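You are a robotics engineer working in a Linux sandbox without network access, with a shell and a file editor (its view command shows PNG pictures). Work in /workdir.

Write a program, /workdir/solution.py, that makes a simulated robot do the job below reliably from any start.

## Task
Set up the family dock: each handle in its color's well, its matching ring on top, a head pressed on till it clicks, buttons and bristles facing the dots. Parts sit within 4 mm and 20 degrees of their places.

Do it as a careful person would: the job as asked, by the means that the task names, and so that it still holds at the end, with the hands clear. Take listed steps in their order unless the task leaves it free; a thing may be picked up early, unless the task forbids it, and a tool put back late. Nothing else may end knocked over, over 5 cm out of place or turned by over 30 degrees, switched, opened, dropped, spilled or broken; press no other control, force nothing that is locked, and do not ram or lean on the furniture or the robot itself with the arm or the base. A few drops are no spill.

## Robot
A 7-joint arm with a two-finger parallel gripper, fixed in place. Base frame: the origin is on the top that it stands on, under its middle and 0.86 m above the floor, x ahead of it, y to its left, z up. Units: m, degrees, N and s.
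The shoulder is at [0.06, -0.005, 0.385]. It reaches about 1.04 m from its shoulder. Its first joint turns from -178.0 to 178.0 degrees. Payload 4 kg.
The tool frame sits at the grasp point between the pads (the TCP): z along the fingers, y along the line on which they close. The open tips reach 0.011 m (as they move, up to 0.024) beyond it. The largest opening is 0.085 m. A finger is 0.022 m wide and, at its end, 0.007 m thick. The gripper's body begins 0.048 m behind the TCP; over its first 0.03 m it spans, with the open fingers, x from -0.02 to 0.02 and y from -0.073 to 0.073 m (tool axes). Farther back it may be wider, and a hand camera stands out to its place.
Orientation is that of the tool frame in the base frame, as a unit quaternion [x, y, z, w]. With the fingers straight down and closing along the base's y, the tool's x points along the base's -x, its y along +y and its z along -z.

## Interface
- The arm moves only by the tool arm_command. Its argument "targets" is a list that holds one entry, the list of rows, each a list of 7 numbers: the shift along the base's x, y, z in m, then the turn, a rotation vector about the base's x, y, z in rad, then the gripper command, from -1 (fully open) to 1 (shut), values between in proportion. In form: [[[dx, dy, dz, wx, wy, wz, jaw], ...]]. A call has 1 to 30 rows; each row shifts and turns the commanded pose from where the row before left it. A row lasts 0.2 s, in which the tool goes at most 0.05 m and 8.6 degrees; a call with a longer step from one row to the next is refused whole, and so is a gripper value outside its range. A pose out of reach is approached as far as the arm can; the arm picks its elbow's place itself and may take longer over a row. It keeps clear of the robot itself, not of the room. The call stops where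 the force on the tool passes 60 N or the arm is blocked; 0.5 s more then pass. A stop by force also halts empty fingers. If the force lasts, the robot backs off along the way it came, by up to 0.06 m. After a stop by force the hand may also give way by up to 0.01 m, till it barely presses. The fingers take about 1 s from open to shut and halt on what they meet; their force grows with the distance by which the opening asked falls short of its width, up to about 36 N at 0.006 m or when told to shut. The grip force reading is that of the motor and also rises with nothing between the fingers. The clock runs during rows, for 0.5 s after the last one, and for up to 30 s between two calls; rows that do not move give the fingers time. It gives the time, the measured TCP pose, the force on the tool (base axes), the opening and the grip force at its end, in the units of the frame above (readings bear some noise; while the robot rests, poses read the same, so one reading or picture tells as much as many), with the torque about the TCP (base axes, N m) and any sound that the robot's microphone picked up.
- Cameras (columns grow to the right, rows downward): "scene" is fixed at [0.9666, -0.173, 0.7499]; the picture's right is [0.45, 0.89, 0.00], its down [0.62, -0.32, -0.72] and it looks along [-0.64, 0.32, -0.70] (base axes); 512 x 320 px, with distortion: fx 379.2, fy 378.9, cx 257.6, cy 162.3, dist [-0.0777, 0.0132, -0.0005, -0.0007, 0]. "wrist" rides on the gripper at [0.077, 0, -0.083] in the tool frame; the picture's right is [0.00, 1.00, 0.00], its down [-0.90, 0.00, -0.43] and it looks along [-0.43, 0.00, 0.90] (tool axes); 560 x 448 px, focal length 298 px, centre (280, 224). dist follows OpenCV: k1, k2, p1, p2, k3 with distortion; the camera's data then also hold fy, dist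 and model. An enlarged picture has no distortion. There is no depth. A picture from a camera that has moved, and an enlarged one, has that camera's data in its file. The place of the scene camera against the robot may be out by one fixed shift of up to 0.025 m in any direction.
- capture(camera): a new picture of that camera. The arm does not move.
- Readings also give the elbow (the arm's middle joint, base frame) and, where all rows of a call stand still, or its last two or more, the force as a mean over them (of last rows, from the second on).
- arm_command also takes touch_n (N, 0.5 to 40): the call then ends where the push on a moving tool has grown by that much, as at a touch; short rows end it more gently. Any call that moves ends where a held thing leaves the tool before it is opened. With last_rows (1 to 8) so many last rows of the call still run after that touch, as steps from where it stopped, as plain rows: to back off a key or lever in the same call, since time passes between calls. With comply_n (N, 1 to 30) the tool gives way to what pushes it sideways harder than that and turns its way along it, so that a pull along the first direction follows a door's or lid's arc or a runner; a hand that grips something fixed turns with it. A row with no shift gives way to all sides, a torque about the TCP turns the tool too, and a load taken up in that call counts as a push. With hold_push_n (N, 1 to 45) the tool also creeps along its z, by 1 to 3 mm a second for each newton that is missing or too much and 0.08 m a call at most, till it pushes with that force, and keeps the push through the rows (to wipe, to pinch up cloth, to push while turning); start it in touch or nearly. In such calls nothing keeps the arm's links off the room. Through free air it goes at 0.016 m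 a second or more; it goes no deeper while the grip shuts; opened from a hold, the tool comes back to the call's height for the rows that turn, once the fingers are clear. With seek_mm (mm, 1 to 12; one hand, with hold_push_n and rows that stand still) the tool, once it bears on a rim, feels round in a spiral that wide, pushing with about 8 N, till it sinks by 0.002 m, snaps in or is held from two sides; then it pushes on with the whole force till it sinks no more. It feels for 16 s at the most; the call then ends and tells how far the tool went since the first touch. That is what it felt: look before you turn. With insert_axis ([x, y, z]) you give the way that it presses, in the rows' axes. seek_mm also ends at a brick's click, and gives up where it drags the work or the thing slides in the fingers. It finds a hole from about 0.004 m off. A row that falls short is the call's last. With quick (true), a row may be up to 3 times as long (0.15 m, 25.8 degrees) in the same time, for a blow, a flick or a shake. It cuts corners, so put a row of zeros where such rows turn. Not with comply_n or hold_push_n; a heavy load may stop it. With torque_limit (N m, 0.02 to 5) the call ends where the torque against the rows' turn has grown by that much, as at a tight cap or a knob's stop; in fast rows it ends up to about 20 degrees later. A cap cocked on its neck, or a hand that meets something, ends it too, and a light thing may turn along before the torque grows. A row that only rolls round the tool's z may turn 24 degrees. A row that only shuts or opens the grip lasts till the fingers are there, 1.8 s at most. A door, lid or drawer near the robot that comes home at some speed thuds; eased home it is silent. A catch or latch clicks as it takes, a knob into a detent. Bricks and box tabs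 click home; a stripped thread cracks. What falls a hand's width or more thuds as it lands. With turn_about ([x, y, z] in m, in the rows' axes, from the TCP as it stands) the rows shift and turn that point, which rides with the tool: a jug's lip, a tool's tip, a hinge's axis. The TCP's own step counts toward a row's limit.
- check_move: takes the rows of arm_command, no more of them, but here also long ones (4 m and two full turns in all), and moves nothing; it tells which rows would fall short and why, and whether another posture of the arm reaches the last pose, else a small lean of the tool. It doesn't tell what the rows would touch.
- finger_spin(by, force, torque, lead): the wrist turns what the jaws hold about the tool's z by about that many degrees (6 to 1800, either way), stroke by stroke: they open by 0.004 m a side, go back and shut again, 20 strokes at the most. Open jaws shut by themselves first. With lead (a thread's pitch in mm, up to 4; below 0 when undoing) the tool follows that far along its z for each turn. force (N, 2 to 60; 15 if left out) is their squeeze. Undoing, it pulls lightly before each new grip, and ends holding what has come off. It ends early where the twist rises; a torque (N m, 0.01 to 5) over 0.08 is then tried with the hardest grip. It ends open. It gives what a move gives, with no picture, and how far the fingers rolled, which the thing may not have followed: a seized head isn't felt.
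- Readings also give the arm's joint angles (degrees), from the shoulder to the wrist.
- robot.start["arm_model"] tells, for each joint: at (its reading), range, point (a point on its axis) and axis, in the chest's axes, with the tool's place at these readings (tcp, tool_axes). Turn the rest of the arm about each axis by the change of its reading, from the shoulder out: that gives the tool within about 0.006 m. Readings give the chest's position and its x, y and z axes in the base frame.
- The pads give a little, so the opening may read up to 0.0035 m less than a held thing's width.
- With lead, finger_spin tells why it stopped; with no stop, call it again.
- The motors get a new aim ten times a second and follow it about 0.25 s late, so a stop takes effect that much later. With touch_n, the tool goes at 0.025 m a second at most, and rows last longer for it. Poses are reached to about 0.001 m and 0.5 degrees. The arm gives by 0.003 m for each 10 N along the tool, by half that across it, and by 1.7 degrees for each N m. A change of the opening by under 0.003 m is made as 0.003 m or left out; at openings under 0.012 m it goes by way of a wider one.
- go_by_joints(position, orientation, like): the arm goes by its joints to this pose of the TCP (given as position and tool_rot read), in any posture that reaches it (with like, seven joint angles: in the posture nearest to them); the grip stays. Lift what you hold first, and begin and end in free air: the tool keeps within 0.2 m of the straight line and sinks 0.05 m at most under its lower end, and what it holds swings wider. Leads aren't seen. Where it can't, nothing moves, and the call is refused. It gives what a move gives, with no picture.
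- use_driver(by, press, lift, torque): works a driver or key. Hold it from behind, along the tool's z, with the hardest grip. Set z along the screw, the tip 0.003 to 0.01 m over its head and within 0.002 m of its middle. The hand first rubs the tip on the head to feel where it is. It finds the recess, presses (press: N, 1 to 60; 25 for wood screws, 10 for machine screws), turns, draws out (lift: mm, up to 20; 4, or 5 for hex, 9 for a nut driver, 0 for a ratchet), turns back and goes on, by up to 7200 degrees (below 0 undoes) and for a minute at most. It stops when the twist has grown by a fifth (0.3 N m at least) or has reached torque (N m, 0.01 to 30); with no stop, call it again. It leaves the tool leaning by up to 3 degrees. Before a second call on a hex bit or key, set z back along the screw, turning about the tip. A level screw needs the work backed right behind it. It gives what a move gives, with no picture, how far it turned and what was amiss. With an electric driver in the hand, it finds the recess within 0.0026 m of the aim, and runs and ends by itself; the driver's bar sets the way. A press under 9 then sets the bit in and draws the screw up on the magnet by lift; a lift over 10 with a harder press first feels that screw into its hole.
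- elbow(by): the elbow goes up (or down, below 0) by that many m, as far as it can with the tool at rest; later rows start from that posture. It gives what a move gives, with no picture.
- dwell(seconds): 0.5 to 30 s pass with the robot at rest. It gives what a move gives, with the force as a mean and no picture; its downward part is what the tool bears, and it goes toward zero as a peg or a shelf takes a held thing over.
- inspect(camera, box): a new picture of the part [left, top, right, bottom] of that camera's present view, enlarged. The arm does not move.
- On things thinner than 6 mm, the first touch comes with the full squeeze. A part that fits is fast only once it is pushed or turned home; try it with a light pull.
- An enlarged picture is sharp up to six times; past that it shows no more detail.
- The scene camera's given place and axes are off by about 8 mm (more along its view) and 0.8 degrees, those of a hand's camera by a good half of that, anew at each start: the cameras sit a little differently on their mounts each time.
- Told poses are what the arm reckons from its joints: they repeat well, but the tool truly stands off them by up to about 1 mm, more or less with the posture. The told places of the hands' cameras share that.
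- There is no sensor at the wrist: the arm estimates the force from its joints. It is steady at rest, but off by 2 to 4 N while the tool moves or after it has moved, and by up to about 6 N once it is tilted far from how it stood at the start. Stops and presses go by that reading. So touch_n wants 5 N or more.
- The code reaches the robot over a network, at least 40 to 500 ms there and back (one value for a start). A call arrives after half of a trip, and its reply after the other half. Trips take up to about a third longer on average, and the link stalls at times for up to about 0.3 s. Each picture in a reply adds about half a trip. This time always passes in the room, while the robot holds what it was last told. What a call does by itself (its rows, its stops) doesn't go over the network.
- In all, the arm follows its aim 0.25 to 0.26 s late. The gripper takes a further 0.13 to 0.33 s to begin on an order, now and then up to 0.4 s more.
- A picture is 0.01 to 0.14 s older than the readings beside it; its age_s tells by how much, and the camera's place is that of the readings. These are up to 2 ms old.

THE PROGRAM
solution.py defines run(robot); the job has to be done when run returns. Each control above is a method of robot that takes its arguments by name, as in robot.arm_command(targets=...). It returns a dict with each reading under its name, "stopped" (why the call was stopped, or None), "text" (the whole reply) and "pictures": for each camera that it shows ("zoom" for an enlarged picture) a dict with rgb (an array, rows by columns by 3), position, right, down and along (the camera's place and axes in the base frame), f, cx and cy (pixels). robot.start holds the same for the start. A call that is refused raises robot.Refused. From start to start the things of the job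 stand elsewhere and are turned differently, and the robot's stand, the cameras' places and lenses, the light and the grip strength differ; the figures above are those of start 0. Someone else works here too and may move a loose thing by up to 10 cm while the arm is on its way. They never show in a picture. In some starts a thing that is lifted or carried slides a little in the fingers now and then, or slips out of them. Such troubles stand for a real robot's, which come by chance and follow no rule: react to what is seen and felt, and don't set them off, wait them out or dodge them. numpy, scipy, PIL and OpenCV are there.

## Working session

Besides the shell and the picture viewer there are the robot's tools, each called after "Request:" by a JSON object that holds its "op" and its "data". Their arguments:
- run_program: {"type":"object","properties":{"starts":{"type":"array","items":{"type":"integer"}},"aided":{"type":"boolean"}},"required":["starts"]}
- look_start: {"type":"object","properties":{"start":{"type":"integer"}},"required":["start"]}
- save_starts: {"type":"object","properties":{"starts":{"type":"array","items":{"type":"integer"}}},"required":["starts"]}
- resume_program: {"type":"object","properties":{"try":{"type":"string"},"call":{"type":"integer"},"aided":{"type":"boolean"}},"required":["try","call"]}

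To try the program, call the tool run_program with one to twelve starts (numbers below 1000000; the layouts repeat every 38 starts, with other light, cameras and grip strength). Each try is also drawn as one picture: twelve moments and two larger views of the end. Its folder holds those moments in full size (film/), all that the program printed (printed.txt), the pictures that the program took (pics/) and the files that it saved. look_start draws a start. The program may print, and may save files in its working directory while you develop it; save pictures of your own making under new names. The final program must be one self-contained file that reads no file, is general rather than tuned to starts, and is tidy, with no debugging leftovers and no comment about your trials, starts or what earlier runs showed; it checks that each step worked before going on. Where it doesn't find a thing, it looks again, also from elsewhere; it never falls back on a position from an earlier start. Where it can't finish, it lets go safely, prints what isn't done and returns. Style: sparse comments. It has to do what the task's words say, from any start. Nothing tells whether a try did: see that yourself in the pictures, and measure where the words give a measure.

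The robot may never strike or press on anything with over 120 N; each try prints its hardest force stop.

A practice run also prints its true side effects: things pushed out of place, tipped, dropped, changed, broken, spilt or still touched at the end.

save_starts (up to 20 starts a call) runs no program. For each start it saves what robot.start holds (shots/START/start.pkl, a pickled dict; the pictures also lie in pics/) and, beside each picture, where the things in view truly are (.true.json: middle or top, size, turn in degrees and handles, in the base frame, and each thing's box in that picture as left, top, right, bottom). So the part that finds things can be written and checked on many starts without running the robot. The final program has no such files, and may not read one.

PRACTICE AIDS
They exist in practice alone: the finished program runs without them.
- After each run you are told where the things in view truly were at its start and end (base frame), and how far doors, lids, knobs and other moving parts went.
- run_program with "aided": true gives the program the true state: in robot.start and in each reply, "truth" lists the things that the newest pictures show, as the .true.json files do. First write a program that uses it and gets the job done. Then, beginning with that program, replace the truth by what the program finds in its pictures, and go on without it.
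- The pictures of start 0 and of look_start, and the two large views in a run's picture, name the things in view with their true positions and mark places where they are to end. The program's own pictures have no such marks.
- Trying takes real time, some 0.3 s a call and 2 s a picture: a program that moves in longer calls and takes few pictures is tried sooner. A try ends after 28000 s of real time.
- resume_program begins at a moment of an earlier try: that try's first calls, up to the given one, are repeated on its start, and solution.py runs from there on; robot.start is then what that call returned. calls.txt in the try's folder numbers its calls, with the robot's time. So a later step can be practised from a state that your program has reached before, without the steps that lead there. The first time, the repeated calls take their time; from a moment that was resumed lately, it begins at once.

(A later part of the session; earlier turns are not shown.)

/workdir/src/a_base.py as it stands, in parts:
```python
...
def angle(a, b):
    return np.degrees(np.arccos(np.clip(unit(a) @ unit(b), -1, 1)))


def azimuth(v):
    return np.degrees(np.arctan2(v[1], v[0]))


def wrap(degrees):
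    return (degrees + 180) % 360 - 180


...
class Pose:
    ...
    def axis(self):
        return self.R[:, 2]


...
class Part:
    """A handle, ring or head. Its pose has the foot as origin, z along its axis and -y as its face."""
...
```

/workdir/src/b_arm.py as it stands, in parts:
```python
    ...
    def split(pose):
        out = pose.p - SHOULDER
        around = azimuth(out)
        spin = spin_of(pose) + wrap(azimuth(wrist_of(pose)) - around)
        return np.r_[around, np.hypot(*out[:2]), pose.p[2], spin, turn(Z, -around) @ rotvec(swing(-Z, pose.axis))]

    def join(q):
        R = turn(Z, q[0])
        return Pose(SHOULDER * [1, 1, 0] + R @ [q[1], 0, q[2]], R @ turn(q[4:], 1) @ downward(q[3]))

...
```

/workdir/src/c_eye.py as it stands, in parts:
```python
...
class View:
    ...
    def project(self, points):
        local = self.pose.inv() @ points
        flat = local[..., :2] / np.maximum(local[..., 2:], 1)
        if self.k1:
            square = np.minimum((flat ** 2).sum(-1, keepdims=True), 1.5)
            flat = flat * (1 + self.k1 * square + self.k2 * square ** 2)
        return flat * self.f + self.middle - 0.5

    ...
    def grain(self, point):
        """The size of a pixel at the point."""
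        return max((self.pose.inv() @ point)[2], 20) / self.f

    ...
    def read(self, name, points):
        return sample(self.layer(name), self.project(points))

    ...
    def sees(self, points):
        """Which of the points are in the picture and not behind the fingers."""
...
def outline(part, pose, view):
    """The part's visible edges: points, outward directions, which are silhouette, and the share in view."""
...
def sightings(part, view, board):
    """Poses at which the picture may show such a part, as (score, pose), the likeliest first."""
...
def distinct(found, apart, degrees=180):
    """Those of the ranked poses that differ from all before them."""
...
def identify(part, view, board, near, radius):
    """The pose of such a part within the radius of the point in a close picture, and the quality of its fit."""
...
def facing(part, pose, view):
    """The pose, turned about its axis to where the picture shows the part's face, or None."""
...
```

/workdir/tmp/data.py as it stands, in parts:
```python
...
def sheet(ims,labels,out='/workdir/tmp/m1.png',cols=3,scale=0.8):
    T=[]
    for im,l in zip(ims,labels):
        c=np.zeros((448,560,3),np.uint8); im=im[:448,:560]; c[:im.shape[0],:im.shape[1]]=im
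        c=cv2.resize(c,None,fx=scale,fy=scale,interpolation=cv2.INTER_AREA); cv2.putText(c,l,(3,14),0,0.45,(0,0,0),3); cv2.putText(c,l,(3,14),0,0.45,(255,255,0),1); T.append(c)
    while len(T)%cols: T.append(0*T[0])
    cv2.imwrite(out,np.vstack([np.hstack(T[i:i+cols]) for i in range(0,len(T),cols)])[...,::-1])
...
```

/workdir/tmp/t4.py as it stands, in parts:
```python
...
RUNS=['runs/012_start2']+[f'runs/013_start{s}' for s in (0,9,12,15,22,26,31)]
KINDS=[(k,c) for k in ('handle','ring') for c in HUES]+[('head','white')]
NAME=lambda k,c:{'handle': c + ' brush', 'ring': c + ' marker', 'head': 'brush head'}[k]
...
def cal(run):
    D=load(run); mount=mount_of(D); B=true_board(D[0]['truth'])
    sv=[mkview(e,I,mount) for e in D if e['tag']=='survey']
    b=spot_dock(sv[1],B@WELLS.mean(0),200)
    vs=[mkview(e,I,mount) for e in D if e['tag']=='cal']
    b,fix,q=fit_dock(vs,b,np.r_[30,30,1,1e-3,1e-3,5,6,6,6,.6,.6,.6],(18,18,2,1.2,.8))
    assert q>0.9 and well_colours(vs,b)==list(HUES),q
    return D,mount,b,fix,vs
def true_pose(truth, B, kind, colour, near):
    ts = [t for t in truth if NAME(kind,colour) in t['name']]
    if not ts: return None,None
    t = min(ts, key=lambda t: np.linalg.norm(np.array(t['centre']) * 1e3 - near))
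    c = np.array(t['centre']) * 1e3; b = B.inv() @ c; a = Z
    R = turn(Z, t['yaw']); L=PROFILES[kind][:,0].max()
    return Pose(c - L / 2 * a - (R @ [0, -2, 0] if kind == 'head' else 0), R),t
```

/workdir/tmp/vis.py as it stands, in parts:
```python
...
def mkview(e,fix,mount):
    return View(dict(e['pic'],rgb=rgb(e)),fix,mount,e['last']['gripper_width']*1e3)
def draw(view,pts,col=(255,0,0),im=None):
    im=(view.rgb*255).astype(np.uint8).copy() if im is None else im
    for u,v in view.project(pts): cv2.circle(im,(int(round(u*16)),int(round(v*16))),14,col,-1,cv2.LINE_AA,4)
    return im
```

```bash
cd /workdir && for f in data.py vis.py t4.py t14.py t5.py t9.py t10.py t11.py t12.py lg.py tplan.py; do echo "== $f"; cat tmp/$f; done; ls runs runs/013_start12 | head -80; ls runs/013_start12/pics | head -20
```

```text
== data.py
import pickle,glob,numpy as np,cv2,os
def load(run):
    L=pickle.load(open(run+'/log.pkl','rb'))
    files=sorted(glob.glob(run+'/pics/*.png'),key=lambda f:(int(os.path.basename(f).split('_')[0]),f))
    out=[];k=0;last=None
    for n,name,tag,kw,d in L:
        if 'position' in d: last=d
        for cam in sorted(d['pics']):
            assert files[k].endswith(cam+'.png'),(files[k],cam)
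            out.append(dict(n=n,tag=tag,cam=cam,src=kw.get('camera',cam),file=files[k],pic=d['pics'][cam],last=last,truth=d.get('truth',[]))); k+=1
    return out
def rgb(e): return cv2.imread(e['file'])[...,::-1].copy()
def sheet(ims,labels,out='/workdir/tmp/m1.png',cols=3,scale=0.8):
    T=[]
    for im,l in zip(ims,labels):
        c=np.zeros((448,560,3),np.uint8); im=im[:448,:560]; c[:im.shape[0],:im.shape[1]]=im
        c=cv2.resize(c,None,fx=scale,fy=scale,interpolation=cv2.INTER_AREA); cv2.putText(c,l,(3,14),0,0.45,(0,0,0),3); cv2.putText(c,l,(3,14),0,0.45,(255,255,0),1); T.append(c)
    while len(T)%cols: T.append(0*T[0])
    cv2.imwrite(out,np.vstack([np.hstack(T[i:i+cols]) for i in range(0,len(T),cols)])[...,::-1])
if __name__=='__main__':
    import sys
    D=load(sys.argv[1]); ns=sys.argv[4:]
    E=[e for e in D if str(e['n']) in ns or any(not s.isdigit() and s in e['tag'] for s in ns)]
    sheet([rgb(e) for e in E],[f"{e['n']} {e['tag']}" for e in E],cols=int(sys.argv[2]),scale=float(sys.argv[3]))
== vis.py
import sys,json,time,pickle,glob
sys.path.insert(0,'/workdir/tmp')
from data import *
import os
for n in ('a_base','b_arm','c_eye','d_plan'):
    exec(compile(open(f'/workdir/src/{n}.py').read(),n,'exec'))
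np.set_printoptions(suppress=True,precision=2,linewidth=200)
I=Pose([0,0,0])
def true_board(things):
    p=[t for t in things if 'handle' in t['name']][0]; R=turn(Z,p['yaw'])
    HP=dict(zip(HUES,[(-170,-45),(-170,50),(-235,50),(-235,-45)]))
    return Pose(np.array([*p['centre'][:2],0])*1e3-R@[*HP[p['name'].split()[0]],0],R)
def tool_of(rep): return Pose(1e3*np.array(rep['position']),Rotation.from_quat(rep['tool_rot']).as_matrix())
def mkview(e,fix,mount):
    return View(dict(e['pic'],rgb=rgb(e)),fix,mount,e['last']['gripper_width']*1e3)
def draw(view,pts,col=(255,0,0),im=None):
    im=(view.rgb*255).astype(np.uint8).copy() if im is None else im
    for u,v in view.project(pts): cv2.circle(im,(int(round(u*16)),int(round(v*16))),14,col,-1,cv2.LINE_AA,4)
    return im
== t4.py
exec(open('/workdir/tmp/vis.py').read())
RUNS=['runs/012_start2']+[f'runs/013_start{s}' for s in (0,9,12,15,22,26,31)]
KINDS=[(k,c) for k in ('handle','ring') for c in HUES]+[('head','white')]
NAME=lambda k,c:{'handle': c + ' brush', 'ring': c + ' marker', 'head': 'brush head'}[k]
def mount_of(D):
    e=[e for e in D if e['cam']=='wrist'][0]
    return tool_of(e['last']).inv()@View(dict(e['pic'],rgb=rgb(e)),I).told
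def cal(run):
    D=load(run); mount=mount_of(D); B=true_board(D[0]['truth'])
    sv=[mkview(e,I,mount) for e in D if e['tag']=='survey']
    b=spot_dock(sv[1],B@WELLS.mean(0),200)
    vs=[mkview(e,I,mount) for e in D if e['tag']=='cal']
    b,fix,q=fit_dock(vs,b,np.r_[30,30,1,1e-3,1e-3,5,6,6,6,.6,.6,.6],(18,18,2,1.2,.8))
    assert q>0.9 and well_colours(vs,b)==list(HUES),q
    return D,mount,b,fix,vs
def true_pose(truth, B, kind, colour, near):
    ts = [t for t in truth if NAME(kind,colour) in t['name']]
    if not ts: return None,None
    t = min(ts, key=lambda t: np.linalg.norm(np.array(t['centre']) * 1e3 - near))
    c = np.array(t['centre']) * 1e3; b = B.inv() @ c; a = Z
    R = turn(Z, t['yaw']); L=PROFILES[kind][:,0].max()
    return Pose(c - L / 2 * a - (R @ [0, -2, 0] if kind == 'head' else 0), R),t
== t14.py
exec(open('/workdir/tmp/t4.py').read())
ims=[];labs=[]
for run in RUNS:
    D,mount,B,fix,vs=cal(run); out=[]
    for e in D:
        w=e['tag'].split()
        if len(w)==3 and w[0]=='target':
            v=mkview(e,fix,mount); b=track_dock(v,B)
            s=f"{w[2][:2]} "+('NONE' if b is None else f"{((B.inv()@b)@WELLS.mean(0)-WELLS.mean(0))[:2].round(1)}{rotvec((B.inv()@b).R)[2]:.1f}")
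            B=b or B
            if w[2]!='handle':
                i=np.argmin([np.linalg.norm((B@W-(v.tool@(25*Z)))[:2]) for W in WELLS]); seat=B@Pose([*WELLS[i][:2],22])
                h=Part('handle',list(HUES)[i]); top=h.section(124.9,144,'white')
                p1=aligned(h,seat,v,6)[1]; p1,q1=fit(h,p1,v,np.r_[3,3,[1e-3]*4])
                p2=aligned(top,p1,v,1.5)[1]; p2,q2=fit(top,p2,v,np.r_[3,3,[1e-3]*4])
                s+=f" whole{((p1.p-seat.p)@v.tool.R)[:2].round(1)}{q1:.2f} top{((p2.p-p1.p)@v.tool.R)[:2].round(1)}{q2:.2f}"
                if w[2]=='head':
                    im=draw(v,outline(top,p2,v)[0]); u=v.project(p2@(130*Z)).astype(int); k=int(14/v.grain(p2@(130*Z)))
                    im=np.pad(im,((200,200),(200,200),(0,0)))[u[1]-k+200:u[1]+k+200,u[0]-k+200:u[0]+k+200]
                    ims.append(cv2.resize(im,(448,448),interpolation=cv2.INTER_CUBIC)); labs.append(s[-22:])
            out.append(s)
    print(run[-3:],' | '.join(out))
sheet(ims[:24],labs,cols=6,scale=0.55)
== t5.py
exec(open('/workdir/tmp/t4.py').read().split("if __name__")[0])
def true_pose(truth, B, kind, colour, near):
    name = {'handle': colour + ' brush', 'ring': colour + ' marker', 'head': 'brush head'}[kind]
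    ts = [t for t in truth if name in t['name']]
    if not ts: return None,None
    t = min(ts, key=lambda t: np.linalg.norm(np.array(t['centre']) * 1e3 - near))
    c = np.array(t['centre']) * 1e3; b = B.inv() @ c; a = Z
    R = turn(Z, t['yaw']); L=PROFILES[kind][:,0].max()
    if kind == 'ring':
        if t['tilt'] == 90: a = turn(Z, t['yaw']) @ X
        elif 20 < t['tilt'] < 160:
            o = np.sign(b[1]) * Y if abs(b[1]) > 100 else np.sign(b[0]) * X
            a = B.R @ (o * np.sin(np.radians(t['tilt'])) + Z * abs(np.cos(np.radians(t['tilt']))))
        R = swing(Z, a) @ B.R
    return Pose(c - L / 2 * a - (R @ [0, -2, 0] if kind == 'head' else 0), R),t
if __name__=='__main__':
  ims=[];labs=[]
  for run in sys.argv[3:]:
    D,mount,B,fix,vs=cal(run)
    for e in D:
        w=e['tag'].split()
        if len(w)==3 and w[0] in sys.argv[1].split(',') and w[2]==sys.argv[2]:
            v=mkview(e,fix,mount); tp,t=true_pose(e['truth'],B,w[2],w[1],v.tool.p)
            if tp is None: continue
            part=Part(w[2],w[1],tp)
            t0=time.time()
            p,q=fit(part,tp,v,np.r_[3,3,0.3,3,3,1e-3],3.0)
            pts=outline(part.kind,p,v)[0]
            ims.append(draw(v,pts[::2])); 
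            c=part.length/2*Z
            labs.append(f"{e['n']} {e['tag']} q{q:.2f} {(p@c-tp@c)@v.tool.R}")
            print(labs[-1],'tilt',round(angle(p.axis,Z),1),t['tilt'],round(time.time()-t0,2))
  sheet(ims[:12],labs[:12],cols=4,scale=0.9)
== t9.py
exec(open('/workdir/tmp/t5.py').read().split("if __name__=='__main__':\n  ims=[];labs")[0])
KINDS=[(k,c) for k in ('handle','ring') for c in HUES]+[('head','white')]
NAME=lambda k,c:{'handle': c + ' brush', 'ring': c + ' marker', 'head': 'brush head'}[k]
if __name__=='__main__':
 for run in RUNS:
    D,mount,B,fix,vs=cal(run)
    for e in D:
        if e['tag']!='survey': continue
        v=mkview(e,fix,mount); out=[]; t0=time.time()
        for k,c in KINDS:
            f=sightings(k,c,v,B); half=PROFILES[k][:,0].max()/2
            T=[np.array(t['centre'])*1e3 for t in e['truth'] if NAME(k,c) in t['name']]; T=[t for t in T if v.sees(t[None])[0]]
            kept=distinct(f,30 if k!='handle' else 60); sc={id(p):s for s,p in f}
            txt=[];hit=set()
            for p in kept[:8 if k=='head' else 4]:
                d=[np.linalg.norm(v.project(p@(half*Z))-v.project(t))*v.grain(t) for t in T]
                ok=len(d) and min(d)<(10 if k=='ring' else 20)
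                if ok: hit.add(int(np.argmin(d)))
                txt.append(('+' if ok else '-')+f'{sc[id(p)]*10:.0f}'+('' if p.axis[2]>.99 else 'L'))
            out.append(k[:2]+c[:2]+':'+''.join(txt)+('!'*(len(T)-len(hit))))
        print(run[-3:],e['n'],*out,round(time.time()-t0,1))
== t10.py
exec(open('/workdir/tmp/t9.py').read().split("if __name__=='__main__':\n for run")[0])
ims=[];labs=[]
for run in RUNS:
    D,mount,B,fix,vs=cal(run); out=[]
    for e in D:
        w=e['tag'].split()
        if len(w)==3 and w[0] in ('hover','laid') and w[2]==sys.argv[1]:
            v=mkview(e,fix,mount); tp,t=true_pose(e['truth'],B,w[2],w[1],v.tool.p)
            if tp is None: continue
            part=Part(w[2],w[1],tp); t0=time.time()
            p,q=identify(part,v,B,part.centre,30)
            if p is None: out.append(f"{e['n']} NONE"); ims.append((v.rgb*255).astype(np.uint8)); labs.append(out[-1]); continue
            c=part.length/2*Z; err=(p@c-tp@c)@v.tool.R
            s=f"{e['n']}{w[1][:2]} q{q:.2f} {err.round(1)} t{angle(p.axis,Z):.0f}/{t['tilt']}"
            if w[2]!='ring':
                f,sc=facing(part,p,v); s+=f" y{wrap(azimuth(f.R[:,0])-t['yaw']):.0f} s{sc:.1f}"
            out.append(s)
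            if q<0.6 or np.abs(err).max()>1.5 or t['tilt'] not in (0,180): ims.append(draw(v,outline(part.kind,p,v)[0][::2])); labs.append(run[-3:]+' '+s)
    print(run[-3:],' | '.join(out),round(time.time()-t0,1))
if ims: sheet(ims[:20],labs[:20],cols=5,scale=0.7)
== t11.py
exec(open('/workdir/tmp/t9.py').read().split("if __name__=='__main__':\n for run")[0])
ims=[];labs=[]
for run,n in [(0,100),(1,30),(2,30),(6,81),(6,45)]:
    D,mount,B,fix,vs=cal(RUNS[run]); e=[e for e in D if e['n']==n][0]; w=e['tag'].split()
    v=mkview(e,fix,mount); tp,t=true_pose(e['truth'],B,w[2],w[1],v.tool.p); part=Part(w[2],w[1],tp)
    p,q=identify(part,v,B,part.centre,30)
    im=draw(v,outline(part.kind,p,v)[0][::2]); im=draw(v,tp@mark_of('handle')[0][::3],(0,255,0),im)
    ims.append(im); labs.append(f'{n} {q:.2f}')
    ims.append((np.dstack([v.layer(w[1]),np.clip(v.layer('white'),0,1),0*v.layer('white')])*255).astype(np.uint8)); labs.append('')
    f=sightings('handle',w[1],v,B)
    print(n,[(round(s,2),round(angle(p.axis,Z))) for s,p in f[:1]],[ (round(angle(p.axis,Z)),round(np.linalg.norm(p.p-tp.p))) for p in distinct(f,25,20)[:8]], ridge_scores('handle',w[1],v,tp.p[None],Z))
sheet(ims[::2]+ims[1::2],labs[::2]+labs[1::2],cols=5,scale=0.7)
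== t12.py
exec(open('/workdir/tmp/t9.py').read().split("if __name__=='__main__':\n for run")[0])
for run in RUNS:
    D,mount,B,fix,vs=cal(run); out=[]
    for e in D:
        w=e['tag'].split()
        if len(w)==3 and w[0] in sys.argv[1].split(',') and w[2]==sys.argv[2]:
            v=mkview(e,fix,mount); tp,t=true_pose(e['truth'],B,w[2],w[1],v.tool.p)
            if tp is None or t['tilt']>20: continue
            part=Part(w[2],w[1],tp)
            p=aligned(part,tp,v,3)[1]; p,q=fit(part,p,v,np.r_[2,2,.5,.5,.5,.5],0)
            f,sc=facing(part,p,v); rel=wrap(azimuth(v.pose.p-p.p)-t['yaw']+90)
            out.append(f"{w[1][:2]} q{q:.2f} r{rel:.0f} y{wrap(azimuth(f.R[:,0])-t['yaw']):.0f} s{sc:.1f}")
    print(run[-3:],' | '.join(out))
== lg.py
import pickle,sys,numpy as np
L=pickle.load(open(sys.argv[1]+'/log.pkl','rb'))
a,b=int(sys.argv[2]),int(sys.argv[3])
for n,name,tag,kw,d in L:
    if a<=n<=b:
        if 'position' in d: print(n,name,len(kw.get('targets',[[]])[0]),{k:v for k,v in kw.items() if k not in('targets','position','orientation','like')},(np.array(d['position'])*1e3).round(1),'F',d['wrist_force'],'w',round(d['gripper_width']*1e3,1),'q',np.round(d['joint angles']).astype(int),d['stopped'],{k:d[k] for k in d if k not in L[0][4] and k not in ('mean force',"joints allow a turn about the tool's z of")})
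        else: print(n,name,tag,{k:v for k,v in d.items() if k not in('pics','truth','stopped')})
== tplan.py
import sys,json,time,re
src=''.join(open(f'/workdir/src/{n}.py').read() for n in ('a_base','b_arm','d_plan')); exec(src)
np.set_printoptions(suppress=True,precision=1)
def layout(s):
    L={}
    for c in ('scene','wrist'):
        for t in json.load(open(f'/workdir/shots/{s}/pics/000_{c}.true.json'))['things']:
            if 'yaw' in t and t['name'] not in L: L[t['name']]=t
    p=L['pink brush handle']; R=turn(Z,p['yaw']); B=Pose(np.array([*p['centre'][:2],0])*1e3-R@[-170,-45,0],R)
    parts=[Part('handle',c,B@Pose([*xy,12])) for c,xy in zip(HUES,[(-170,-45),(-170,50),(-235,50),(-235,-45)])]
    parts+=[Part('head','white',B@Pose([*xy,12])) for xy in [(170,-67.5),(235,-67.5),(170,76.5),(235,76.5)]]
    for c in HUES:
        t=L.get(c+' marker ring')
        if not t: continue
        b=B.inv()@(np.array(t['centre'])*1e3); a=Z
        if t['tilt']==90: a=turn(Z,10)@X
        elif t['tilt'] not in (0,180):
            o=np.sign(b[1])*Y if abs(b[1])>100 else np.sign(b[0])*X
            a=o*np.sin(np.radians(t['tilt']))+Z*np.cos(np.radians(t['tilt']))
        parts.append(Part('ring',c,B@Pose(b-4*a,swing(Z,a))))
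    return B,parts
def desc(B,part,g):
    if g is None: return 'NONE'
    t=B.inv()@g[1]; h=g[1].inv()@part.centre
    return f"c{g[0]:.0f} yaw{azimuth(t.R[:,0]):.0f} lean{angle(t.axis,-Z):.0f} x{h[0]:.0f} w{g[3]:.0f}"
if __name__=='__main__':
  print(len(hand_points(30,20)))
  for s in map(int,sys.argv[1:]):
    B,parts=layout(s); t0=time.time()
    seat=lambda p,i: B@Pose([*WELLS[i][:2],SEATS[p.kind]])
    idx={c:i for i,c in enumerate(HUES)}
    oth=lambda p:[q for q in parts if q is not p]
    spot=B@np.array([0,-155,0.])
    early={p:plan_grasp(p,B,Room(B,oth(p)),Room(B,oth(p)),lambda h:layings(h,spot)) for p in parts[8:]}
    out=[]
    for p in parts[:4]:
        r=Room(B,oth(p)); g=plan_grasp(p,B,r,r,lambda h:seatings(p,h,seat(p,idx[p.colour]))); out.append(desc(B,p,g)); p.pose=seat(p,idx[p.colour])
    print(s,'handles',[o for o in out if not o.startswith('c1 ')])
    for p in parts[8:]:
        r=Room(B,oth(p)); r2=Room(B,[q for q in oth(p) if q is not parts[idx[p.colour]]]); g=plan_grasp(p,B,r,r2,lambda h:seatings(p,h,seat(p,idx[p.colour]))) if p.tilt<15 else None
        if g and g[0]<8: continue
        g2=plan_grasp(p,B,r,r,lambda h:layings(h,spot))
        print('   ',p,B.inv()@p.centre,round(p.tilt),'| direct',desc(B,p,g),'| late',desc(B,p,g2),'| early',desc(B,p,early[p]))
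    parts=parts[:8]; out=[]
    left=parts[4:]
    for i in (3,2,1,0):
        gs=[(plan_grasp(p,B,Room(B,oth(p)),Room(B,[q for q in oth(p) if q is not parts[i]]),lambda h:seatings(p,h,seat(p,i))),p) for p in left]
        g,p=min(gs,key=lambda t:t[0][0] if t[0] else 1e9); left.remove(p)
        out.append(desc(B,p,g)); p.pose=seat(p,i)
    print('    heads',[o for o in out if not o.startswith('c1 ')],round(time.time()-t0,1))
runs:
002_start1
004_start0
005_start0
006_start0
007_start0
008_start0
009_start0
010_start13
010_start21
010_start23
010_start24
010_start25
010_start27
010_start3
010_start33
010_start35
010_start36
010_start7
010_start8
011_start0
012_start12
012_start2
013_start0
013_start12
013_start15
013_start22
013_start26
013_start29
013_start31
013_start9

runs/013_start12:
calls.txt
film
film.png
log.pkl
log.txt
pics
printed.txt
solution.py
000_scene.json
000_scene.png
000_wrist.json
000_wrist.png
006_wrist.json
006_wrist.png
010_wrist.json
010_wrist.png
013_wrist.json
013_wrist.png
017_zoom.json
017_zoom.png
020_zoom.json
020_zoom.png
024_zoom.json
024_zoom.png
027_zoom.json
027_zoom.png
033_zoom.json
033_zoom.png
```

View /workdir/start0/pics/000_scene.png

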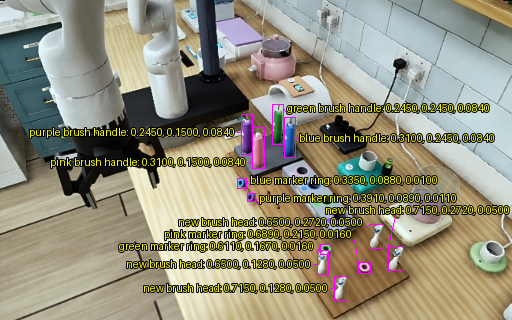

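```bash
cd /workdir && cat > tmp/t9.py <<'E'
exec(open('/workdir/tmp/t4.py').read())
for run in RUNS:
    D,mount,B,fix,vs=cal(run)
    for e in D:
        if e['tag']!='survey': continue
        v=mkview(e,fix,mount); out=[]; t0=time.time()
        for k,c in KINDS:
            part=Part(k,c)
            f=sightings(part,v,B); half=part.length/2
            T=[np.array(t['centre'])*1e3 for t in e['truth'] if NAME(k,c) in t['name']]; T=[t for t in T if v.sees(t[None])[0]]
            kept=list(itertools.islice(distinct(f,30 if k!='handle' else 60),8 if k=='head' else 4)); sc={id(p):s for s,p in f}
            txt=[];hit=set()
            for p in kept:
                d=[np.linalg.norm(v.project(p@(half*Z))-v.project(t))*v.grain(t) for t in T]
                ok=len(d) and min(d)<(10 if k=='ring' else 20)
                if ok: hit.add(int(np.argmin(d)))
                txt.append(('+' if ok else '-')+f'{sc[id(p)]*10:.0f}'+('' if p.axis[2]>.99 else 'L'))
            out.append(k[:2]+c[:2]+':'+''.join(txt)+('!'*(len(T)-len(hit))))
        print(run[-3:],e['n'],*out,round(time.time()-t0,1))
E
cat > tmp/t10.py <<'E'
exec(open('/workdir/tmp/t4.py').read())
ims=[];labs=[]
for run in RUNS:
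    D,mount,B,fix,vs=cal(run); out=[]
    for e in D:
        w=e['tag'].split()
        if len(w)==3 and w[0] in ('hover','laid') and w[2]==sys.argv[1]:
            v=mkview(e,fix,mount); tp,t=true_pose(e['truth'],B,w[2],w[1],v.tool.p)
            if tp is None: continue
            part=Part(w[2],w[1],tp); t0=time.time(); cen=np.array(t['centre'])*1e3
            p,q=identify(part,v,B,cen,30)
            if p is None: out.append(f"{e['n']} NONE"); ims.append((v.rgb*255).astype(np.uint8)); labs.append(out[-1]); continue
            c=part.length/2*Z; err=(p@c-tp@c)@v.tool.R
            s=f"{e['n']}{w[1][:2]} q{q:.2f} {err.round(1)} t{angle(p.axis,Z):.0f}/{t['tilt']}"
            if w[2]!='ring':
                f=facing(part,p,v); s+=f" y{wrap(azimuth(f.R[:,0])-t['yaw']):.0f}" if f else ' y-'
            out.append(s)
            if q<0.7 or np.abs(err).max()>1.5 or t['tilt'] not in (0,180): ims.append(draw(v,outline(part,p,v)[0][::2])); labs.append(run[-3:]+' '+s)
    print(run[-3:],' | '.join(out),round(time.time()-t0,1))
if ims: sheet(ims[:20],labs[:20],cols=5,scale=0.7,out=f'/workdir/tmp/m_{sys.argv[1]}.png')
E
(python3 tmp/t9.py > tmp/o9.txt 2>&1 &) ; for k in ring handle head; do python3 tmp/t10.py $k; done; sleep 5; cat tmp/o9.txt
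```

```text
rt2 30gr q0.82 [ 0.3 -0.7 -0.6] t0/0 | 43gr q0.93 [ 0.4  0.5 -0.6] t0/0 | 119pi q1.00 [-0.2 -0.1 -0.5] t0/0 | 136bl q0.91 [ 0.2 -0.1 -0.5] t0/0 | 156gr q0.93 [-0.6  0.3 -0.5] t0/0 | 176pu q0.92 [ 0.5 -0.4 -0.7] t0/0 0.5
rt0 105pi q0.97 [0.8 0.1 0.8] t0/0 | 123bl q1.00 [ 0.3  0.6 -0.3] t49/49 | 135bl q0.98 [ 0.5 -0.4  0.6] t0/0 | 138bl q1.00 [0.8 0.6 0.8] t0/0 | 158gr q1.00 [-0.3  0.1  0.8] t0/0 | 177pu q0.99 [0.3 0.4 0.5] t51/51 | 189pu q0.98 [ 0.7 -0.1  0.4] t0/0 | 192pu q0.96 [0.7 0.7 0.8] t0/0 0.5
rt9 104pi q0.91 [-0.   0.  -1.4] t90/90 | 117pi q0.92 [-0.2  0.  -1.3] t90/90 | 132pi q0.91 [-0.1 -0.  -1.4] t90/90 | 147pi q0.92 [-0.4 -0.1 -1.3] t90/90 | 159bl q1.00 [ 0.   0.6 -0.2] t0/180 | 177gr q0.93 [ 0.1  0.3 -0.2] t0/0 | 193pu q1.00 [ 0.5  0.3 -0.2] t0/0 0.5
t12  1.6
t15 30pi q0.88 [ 1.1 -0.3 -2.5] t90/90 | 42gr q0.90 [ 0.1  0.1 -1.1] t0/0 | 53gr q0.91 [-0.6  0.2 -1.1] t0/0 | 141bl q1.00 [ 0.4 -0.1 -1.1] t0/0 | 161gr q0.90 [-0.3 -0.5 -1.1] t0/0 | 180pu q0.94 [-0.4  0.2 -1.1] t0/0 0.5
t22 105pi q0.97 [0.8 0.6 0.1] t0/0 | 124bl q0.96 [0.2 0.3 0.1] t0/0 0.5
t26 30bl q0.99 [-0.4  0.5 -0.1] t0/0 | 42bl q0.94 [-0.1 -0.3 -0.1] t0/0 | 118pi q0.95 [ 0.3 -0.5 -0.1] t0/0 | 137bl q0.99 [ 0.9 -0.2 -0.1] t0/0 | 158gr q0.98 [ 0.7  0.1 -0. ] t0/0 | 178pu q0.99 [ 1.2 -0.1 -0.9] t51/50 | 189pu q0.98 [ 0.1 -1.  -0.2] t0/0 | 192pu q0.98 [ 0.9 -0.4 -0.1] t0/0 0.5
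t31 31pi q0.89 [ 0.8 -0.1 -0.4] t53/52 | 43pi q0.96 [0.7 0.7 0.4] t0/0 | 115bl q0.90 [ 0.7  0.5 -0.1] t0/0 | 134gr q0.94 [ 1.6 -0.2  0.3] t0/0 | 153pu q0.77 [ 1.   0.6 -0.4] t0/0 0.6
rt2 46pi q0.93 [ 0.3  0.1 -0.5] t0/0 y0 | 65bl q0.93 [ 0.4 -0.1 -0.5] t0/0 y4 | 84gr q0.95 [ 0.2 -0.1 -0.5] t0/0 y4 | 100pu q0.71 [ 0.2  0.1 -0.6] t0/0 y- 0.5
rt0 30pi q0.63 [ 0.2 -0.1  0.8] t0/0 y0 | 50bl q0.93 [-0.  -0.1  0.8] t0/0 y4 | 66gr q0.88 [-0.  -0.   0.8] t0/0 y4 | 86pu q0.92 [ 0.2 -0.1  0.8] t0/0 y- 0.3
rt9 30pi q0.66 [ 0.1  0.3 -0.2] t0/0 y-0 | 47bl q0.89 [ 0.  -0.1 -0.2] t0/0 y4 | 64gr q0.90 [ 0.2 -0.1 -0.2] t0/0 y4 | 83pu q0.90 [ 0.5  0.1 -0.2] t0/0 y4 0.3
t12 30pi q0.93 [ 0.6 -0.1 -0.4] t0/0 y2 | 48bl q0.91 [ 0.6  0.1 -0.4] t0/0 y4 | 62gr q0.89 [ 0.5 -0.2 -0.4] t0/0 y4 0.3
t15 56pi q0.87 [ 0.2  0.3 -1.1] t0/0 y2 | 73bl q0.92 [-0.   0.3 -1.1] t0/0 y4 | 91gr q0.91 [ 0.3  0.4 -1.1] t0/0 y4 | 109pu q0.94 [ 0.2  0.3 -1.1] t0/0 y4 0.3
t22 30pi q0.94 [ 1.  -0.6  0.1] t0/0 y2 | 48bl q0.89 [ 1.  -0.7  0.1] t0/0 y8 | 66gr q0.85 [ 0.9 -0.7  0.1] t0/0 y4 | 86pu q0.94 [ 0.9 -0.8  0.1] t0/0 y4 0.3
t26 45pi q0.89 [-0.5  0.1 -0.1] t0/0 y2 | 65bl q0.91 [-0.4  0.2 -0.1] t0/0 y4 | 81gr q0.88 [-0.4  0.2 -0.1] t0/0 y4 | 99pu q0.91 [-0.5  0.3 -0.1] t0/0 y4 0.3
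t31 60bl q0.91 [ 0.2 -0.1 -0.1] t0/0 y4 | 78gr q0.91 [ 0.1  0.  -0.1] t0/0 y4 | 97pu q0.94 [ 0.5  0.1 -0.1] t0/0 y2 0.3
rt2 195wh q1.00 [ 0.3  0.2 -0. ] t0/0 y-4 | 226wh q1.00 [ 0.5  0.8 -0. ] t0/0 y-4 | 256wh q1.00 [ 0.5  0.  -0. ] t0/0 y-4 | 285wh q1.00 [ 0.8  0.4 -0. ] t0/0 y-2 0.4
rt0 211wh q1.00 [0.4 0.4 1.3] t0/0 y-4 | 246wh q1.00 [0.3 0.5 1.3] t0/0 y-4 | 273wh q1.00 [0.4 0.7 1.3] t0/0 y-4 | 301wh q1.00 [0.7 0.3 1.3] t0/0 y-2 0.5
rt9 213wh q1.00 [-0.2  1.   0.3] t0/0 y-4 | 240wh q1.00 [-0.2  0.9  0.3] t0/0 y-4 | 271wh q0.99 [0.2 0.1 0.3] t0/0 y-2 | 296wh q0.98 [-0.   0.4  0.4] t0/0 y-2 0.3
t12  1.3
t15 200wh q1.00 [ 0.5  0.6 -0.6] t0/0 y-4 | 227wh q1.00 [ 0.4  0.6 -0.6] t0/0 y-4 | 257wh q1.00 [ 0.7  0.4 -0.6] t0/0 y-2 | 283wh q1.00 [ 0.9 -0.2 -0.8] t0/0 y2 0.4
t22 166wh q0.99 [ 1.  -0.4  0.6] t0/0 y0 | 197wh q0.99 [ 1.3 -0.8  0.6] t0/0 y-4 | 228wh q1.00 [ 0.8 -0.7  0.6] t0/0 y-2 | 254wh q0.95 [0.5 0.5 0.8] t0/0 y-2 0.3
t26 209wh q1.00 [-0.4 -0.   0.4] t0/0 y-2 | 240wh q1.00 [-0.5 -0.1  0.4] t0/0 y-2 | 267wh q1.00 [-0.3  0.4  0.4] t0/0 y-0 | 293wh q0.95 [ 0.  -0.4  0.4] t0/0 y-2 0.3
t31 173wh q1.00 [0.8 0.5 0.4] t0/0 y-0 | 203wh q0.99 [0.7 0.1 0.4] t0/0 y-0 | 228wh q1.00 [-0.1  0.   0.4] t0/0 y-2 0.4
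rt2 5 hapi:+9-6L-5L-5 habl:+9+6L+4L+3L hagr:+9-7L-5L+5L hapu:+9+5L+4L-4L ripi:-5-4-2-2 ribl:-4+4-3-1 rigr:+7-4-4-2 ripu:+4-4-4-1 hewh:-9-9L-8L-8L-8L-7L+7-7 0.8
rt2 8 hapi:+9-7L-5L+5L habl:+9+8L+6L+5L hagr:+9-7L-5L+5L hapu:+9-8L+6L+5L ripi:+8-4-3-2 ribl:+7-4-4-2 rigr:+7-5-4-4 ripu:+6-4-1-1 hewh:+10+10+9-9-9-9L+8-8L 0.8
rt2 11 hapi:-5-4L-4L-4 habl:-8L-6L-5L-5L hagr:-7L-6L-4L-4L hapu:-3-3L-3L-3L ripi:+8-6-4-1 ribl:+7-4-4-3 rigr:+7-4-3-3 ripu:-4-1 hewh:-9L-9L-9L-8L+7-7+7+7! 0.8
rt0 5 hapi:+9-6-5L-5L habl:+9+6L+5L-4 hagr:+9-8L-6L+5L hapu:+9+5L+4L-4L ripi:+6-5-1-1 ribl:+9-4-3-2 rigr:+9-4-4-1 ripu:+9-4-4-3 hewh:+10-9L-8L-8L-7L-7-7-7L 0.8
rt0 8 hapi:+9-8L+6L-5L habl:+9+8L+5L+5L hagr:+9+7L-5L-5 hapu:+9+8L+6L+5L ripi:+8-4-2-1 ribl:+8-3-2-2 rigr:+8-5-5-4 ripu:+9-5-2 hewh:+10+10+9-9L+9-9L+8L-7L 0.8
rt0 11 hapi:-7-6L-5L-5L habl:-8L-7L-6L-6L hagr:-6-5L-3L-3L hapu:-4L-4-3L-3L ripi:-8+8-1-1 ribl:+8-5-4-3 rigr:+8-6-4-1 ripu:+9-5-3-2 hewh:-8L-8L-7L-7L-7L+7+7+7! 0.8
rt9 5 hapi:+9-5L-4+4L habl:+9+7L+5L-3L hagr:+9-8L+5L+5L hapu:+9+6L-4L+4L ripi:+6-4-3-3 ribl:-4-3-1 rigr:+6-4-4-1 ripu:+7-4-4-2 hewh:+10-9-9L-8L-8L-7L-7L-7L 0.8
rt9 8 hapi:+9-7L-5L-4L habl:+9+8L+6L-4 hagr:+9+7L+6L+5L hapu:+9-8L+6L+5L ripi:+6-4-3-3 ribl:+8-4-4-1 rigr:+8-5-4-4 ripu:+6-4-1-1 hewh:+10+9+9-9L-9L-8-8L+8 0.8
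rt9 11 hapi:-6L-6-5L-5 habl:-7L-6-6L-6L hagr:-4L-4-4L-3L hapu:-5L-4-3L-3L ripi:-4-3-3-2 ribl:+8-4-4-4 rigr:+9-4-3-3 ripu:+6-4-1 hewh:-9L-9L-8L-8L+7+7+7+7 0.8
t12 5 hapi:+9-6L-6L-6 habl:+9+6L-5L-4 hagr:+9-6L+5L+5L hapu:+9-7L+7L+4L ripi:+8-4-4-2 ribl:+8-4-4-2 rigr:+6-4-3-2 ripu:-4-3-2 hewh:+10-9L-9L-8L-8L-7-7-7L 0.8
t12 8 hapi:+9+6L-5+4L habl:+9+8L+5L+5L hagr:+9+8L-5L+5L hapu:+9-8L+5L-5L ripi:+7-3-2-1 ribl:+8-5-3-2 rigr:+7-5-5-5 ripu:+8-5-3-2 hewh:+10+10+9-9L-9L-9L+9+8L 0.8
t12 11 hapi:-8L-8L-7L-7! habl:-8+8-8L+6L hagr:-8L-4-3L-3L hapu:-6L-4-3L-3L ripi:+8-4-3-1 ribl:+7-5-4-1 rigr:+6-5-5-4 ripu:+8-4-1-1 hewh:-9L-8L-8L-8L+8-8L-7L+7!! 0.8
t15 5 hapi:+9-6L-6L-6L habl:+9+8L-7L-5L hagr:+9-8L-7L+5L hapu:+9+5L-5L+4L ripi:+7-3-2-2 ribl:+8-4-3-2 rigr:+9-4-4-2 ripu:+8-4-4-2 hewh:+10-9L-7-7-7L-7L-7-7L 0.9
t15 8 hapi:+9+6L-5L+4L habl:+9+8L-6-6L hagr:+9+8L-6L-5L hapu:-9+9-8L+5L ripi:+7-4-2-1 ribl:+8-4-2-2 rigr:+9-5-4-4 ripu:+8-4-2-2 hewh:+10+10+9-9L-9L+9-8-7L 0.8
t15 11 hapi:-8L-7L-6-6L habl:-8L+7+7L-6L hagr:-8L-4L-4L-3L hapu:-8L-3L-3-3L ripi:+7-4-2-2 ribl:+7-4-4-2 rigr:+9-4-3-1 ripu:+8-4-2-1 hewh:+9-8L+7-7L+7+7-6L-6L 0.8
t22 5 hapi:+9-6L-6L-5L habl:+9+6L-5L+5L hagr:+9-6L+5L+4L hapu:+9-6L+5L-4L ripi:+9-4-4-2 ribl:-3-3 rigr:+8-4-3 ripu:-4-3-2! hewh:+10-9L-9L-8L-8L-7-7-7L 0.8
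t22 8 hapi:+9-8L+6L+5L habl:+9+8L-6L+5L hagr:+9+8L+6L+5L hapu:+9-8L+6L+5L ripi:+9-4-3-2 ribl:+8-4-3-2 rigr:+8-5-5-5 ripu:-4+3-2-1 hewh:+10+10+9-9L-9L+9-8L-8L 0.8
t22 11 hapi:-7-6L-6L-6L habl:-8L-7L-6-6 hagr:-5L-4L-4-3L hapu:-4L-4L-3L-3L ripi:+9-4-4-2 ribl:+8-4-4-2 rigr:+7-4-3 ripu:-4-1 hewh:-9L-9L-8L-8L+7+7+7+7 0.7
t26 5 hapi:+9-5L+5L-4L habl:+9-8L+8L+5L hagr:+9-8L+5L+5L hapu:+9+5L+4L-4 ripi:+9-5-4-4 ribl:+8-5-4-1 rigr:+6-4-4-2 ripu:+9-5-3-1 hewh:-9-9L-9L-8L+8-8L-8L-8L 0.8
t26 8 hapi:+9-7L+6L+5L habl:+9+8L-5L-4L hagr:+9+8L+6L+5L hapu:+9+8L+6L+5L ripi:+8-4-3-1 ribl:+8-5-4-1 rigr:-5-4-4-3 ripu:+9-4-2-1 hewh:+10-10+10+9-9L-9L+8-8L 0.8
t26 11 hapi:-5-5L-5L-4L habl:-8L-6L-6L-6L hagr:-4-3L-3L-3L hapu:-4L-4-3L-3L ripi:+8-6-4-4 ribl:+8-4-4-3 rigr:-4-3-2-2 ripu:-5-1 hewh:-9L-9L-9L-8L-8L-8L-7L-7L!!!! 0.7
t31 5 hapi:+9-6L-6L-5L habl:+9+6L-6L+5L hagr:+8-6L-6L+4L hapu:+9+6L-4L+4L ripi:+6-5-4-2 ribl:-4-3-3-1 rigr:-4+4-4-1 ripu:+7-4-4-1 hewh:+10-9L-8L-7L-7-7-7L-7L 0.9
t31 8 hapi:+9-8L+5L-5L habl:+9+8L-5L+5L hagr:+9+7L-5L+5L hapu:+9-8L+6L+5L ripi:+6-4-3-2 ribl:+8-4-3-2 rigr:-6-4-4-3! ripu:+7-4-2-1 hewh:+10+10+10+9-9-9L-8L-7L 0.8
t31 11 hapi:-6L-6L-5-5L habl:-7L-7L-6L-6L hagr:-4L-4L-4L-4L hapu:-4L-4-3L-3L ripi:-8+6-4 ribl:+8-4-3-2 rigr:-4-4-3-1 ripu:-4-1 hewh:-9L-9L-7L+7+7+7+7-7L 0.7
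```

```bash
cd /workdir && cut -c1-230 runs/013_start12/log.txt | head -40; echo; cut -c1-230 runs/012_start12/log.txt | head -70; python3 tmp/lg.py runs/013_start12 48 70 | cut -c1-260
```

```text
hover 30 pink handle hand [  0.4   0.2 115.5] brd [-170.  -45.   84.] tilt 0 yaw 0 w 40.5 q [-10.   8.  37. -84.]
grasp pink handle miss [ 0.4  0.5 -0.5] w 23.900000000000002 F [-0.1 -0.5  2.1] cost 0.5959057000513934
held 37 pink handle hand [ 0.5  0.2 42.5] brd [-82.3  39.9 158. ] tilt 0 yaw 0 w 23.9 q [ -9.   8.  49. -86.]
   # 42 arm_command stopped in row 7: the force on the tool changed by as much as was asked; the commanded pose now lies on the row's line, as far along as the tool got  [0.1, -1.6, 1.9]
seat pink handle [-0.7 -0.4  1.6] [ 0.1 -1.6  1.9]
placed 45 pink handle hand [  0.9  -0.  122.9] brd [-83.7  39.9  94. ] tilt 0 yaw 0 w 40.0 q [-10.   8.  51. -86.]
hover 48 blue handle hand [  0.   -0.3 116.4] brd [-170.    49.8   84. ] tilt 0 yaw 0 w 40.0 q [-10.   8.  42. -95.]
grasp blue handle miss [ 0.2  0.3 -0. ] w 23.900000000000002 F [-0.2 -2.2  1.2] cost 3.5959057000513934
   # 56 arm_command stopped in row 4: the held thing left the tool; the commanded pose is now the measured one  [0.3, -1.7, -1.3]
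TROUBLE blue handle the arm did not arrive (stopped in row 4: the held thing left the tool; the commanded pose is now the measured one) at [-170.1   49.8  292.2] w 0.0
after 57 blue handle hand [ 43.9  51.2 250. ] brd [-175.7  -16.7   42. ] tilt 91 yaw -5 w 0.0 q [-12.   6.  57. -93.]
after 58 blue handle hand [ 43.9  51.2 250. ] brd [-175.7  -16.7   42. ] tilt 91 yaw -5 w 0.0 q [-12.   6.  57. -93.]
hover 62 green handle hand [  0.2  -0.3 115.8] brd [-235.1   49.8   84. ] tilt 0 yaw 0 w 40.0 q [ -12.    9.   38. -102.]
grasp green handle miss [-0.1 -0.3 -0. ] w 23.900000000000002 F [ 0.1 -1.7  1.7] cost 0.5959057000513934
   # 66 arm_command stopped in row 3: the held thing left the tool; the commanded pose is now the measured one  [0.1, 0.0, -0.5]
TROUBLE green handle lift green handle stopped in row 3: the held thing left the tool; the commanded pose is now the measured one at [-234.8   50.   157.3] w 10.8
after 67 green handle hand [ 1.   0.3 73.3] brd [-234.3   49.    84. ] tilt 0 yaw 0 w 10.8 q [  -9.   10.   30. -103.]
after 68 green handle hand [ 1.   0.3 73.3] brd [-234.3   49.    84. ] tilt 0 yaw 0 w 10.8 q [  -9.   10.   30. -103.]


48 inspect hover blue handle {'2.69 times; it has an f, cx and cy of its own': ''}
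49 arm_command 2 {} [ 81.6 428.4 175.4] F [-0.4, -2.8, 0.0] w 40.0 q [ 80  35  -9 108   8  38 -95] None {}
50 arm_command 2 {} [ 80.7 427.2 175.1] F [0.0, -0.9, -0.7] w 40.0 q [ 80  35  -9 108   8  38 -95] None {}
51 arm_command 2 {} [ 80.7 427.9 175.1] F [-0.3, -1.7, -0.4] w 40.0 q [ 80  35  -9 108   8  38 -95] None {}
52 arm_command 5 {'touch_n': 10} [ 81.2 428.3 125.1] F [-0.6, -2.4, 1.0] w 40.0 q [ 82  41  -8 110  10  31 -96] None {}
53 arm_command 1 {} [ 81.2 428.3 125.1] F [-0.2, -2.2, 1.2] w 23.9 q [ 82  41  -8 110  10  30 -96] None {}
54 arm_command 3 {} [ 80.9 428.5 157.1] F [-1.7, 0.7, -1.8] w 23.9 q [ 81  37  -8 108   9  35 -95] None {}
55 check_move hover blue handle {'every row is in reach': ''}
56 arm_command 14 {} [ 80.9 428.  292.2] F [0.3, -1.7, -1.3] w 0.0 q [ 78  24 -12 100   6  57 -93] stopped in row 4: the held thing left the tool; the commanded pose is now the measured one {'stopped in row 4': 'the held thing left the tool; the commanded pose
57 capture trouble {'taken': ''}
58 capture trouble {'taken': ''}
59 arm_command 1 {} [ 80.7 427.7 321.9] F [-0.2, -0.5, -0.9] w 40.0 q [ 78  22 -13  96   5  62 -92] None {}
60 check_move trouble {'every row is in reach': ''}
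61 arm_command 9 {} [ 35.  382.2 199.8] F [0.4, -1.6, 1.2] w 40.0 q [  85   28  -12  115    9   38 -102] None {}
62 inspect hover green handle {'2.68 times; it has an f, cx and cy of its own': ''}
63 arm_command 2 {} [ 34.7 382.1 174.9] F [0.1, -0.9, 0.5] w 40.0 q [  86   31  -11  116   10   34 -103] None {}
64 arm_command 6 {'touch_n': 10} [ 34.8 381.4 124.7] F [-0.1, -1.3, 1.8] w 40.0 q [  88   38   -8  118   11   25 -104] None {}
65 arm_command 1 {} [ 34.9 381.7 125.1] F [0.1, -1.7, 1.7] w 23.9 q [  88   37   -8  118   11   25 -104] None {}
66 arm_command 3 {} [ 35.  382.3 157.3] F [0.1, 0.0, -0.5] w 10.8 q [  87   33   -9  117   10   30 -103] stopped in row 3: the held thing left the tool; the commanded pose is now the measured one {'stopped in row 3': 'the held thing left the tool; the commande
67 capture trouble {'taken': ''}
68 capture trouble {'taken': ''}
```

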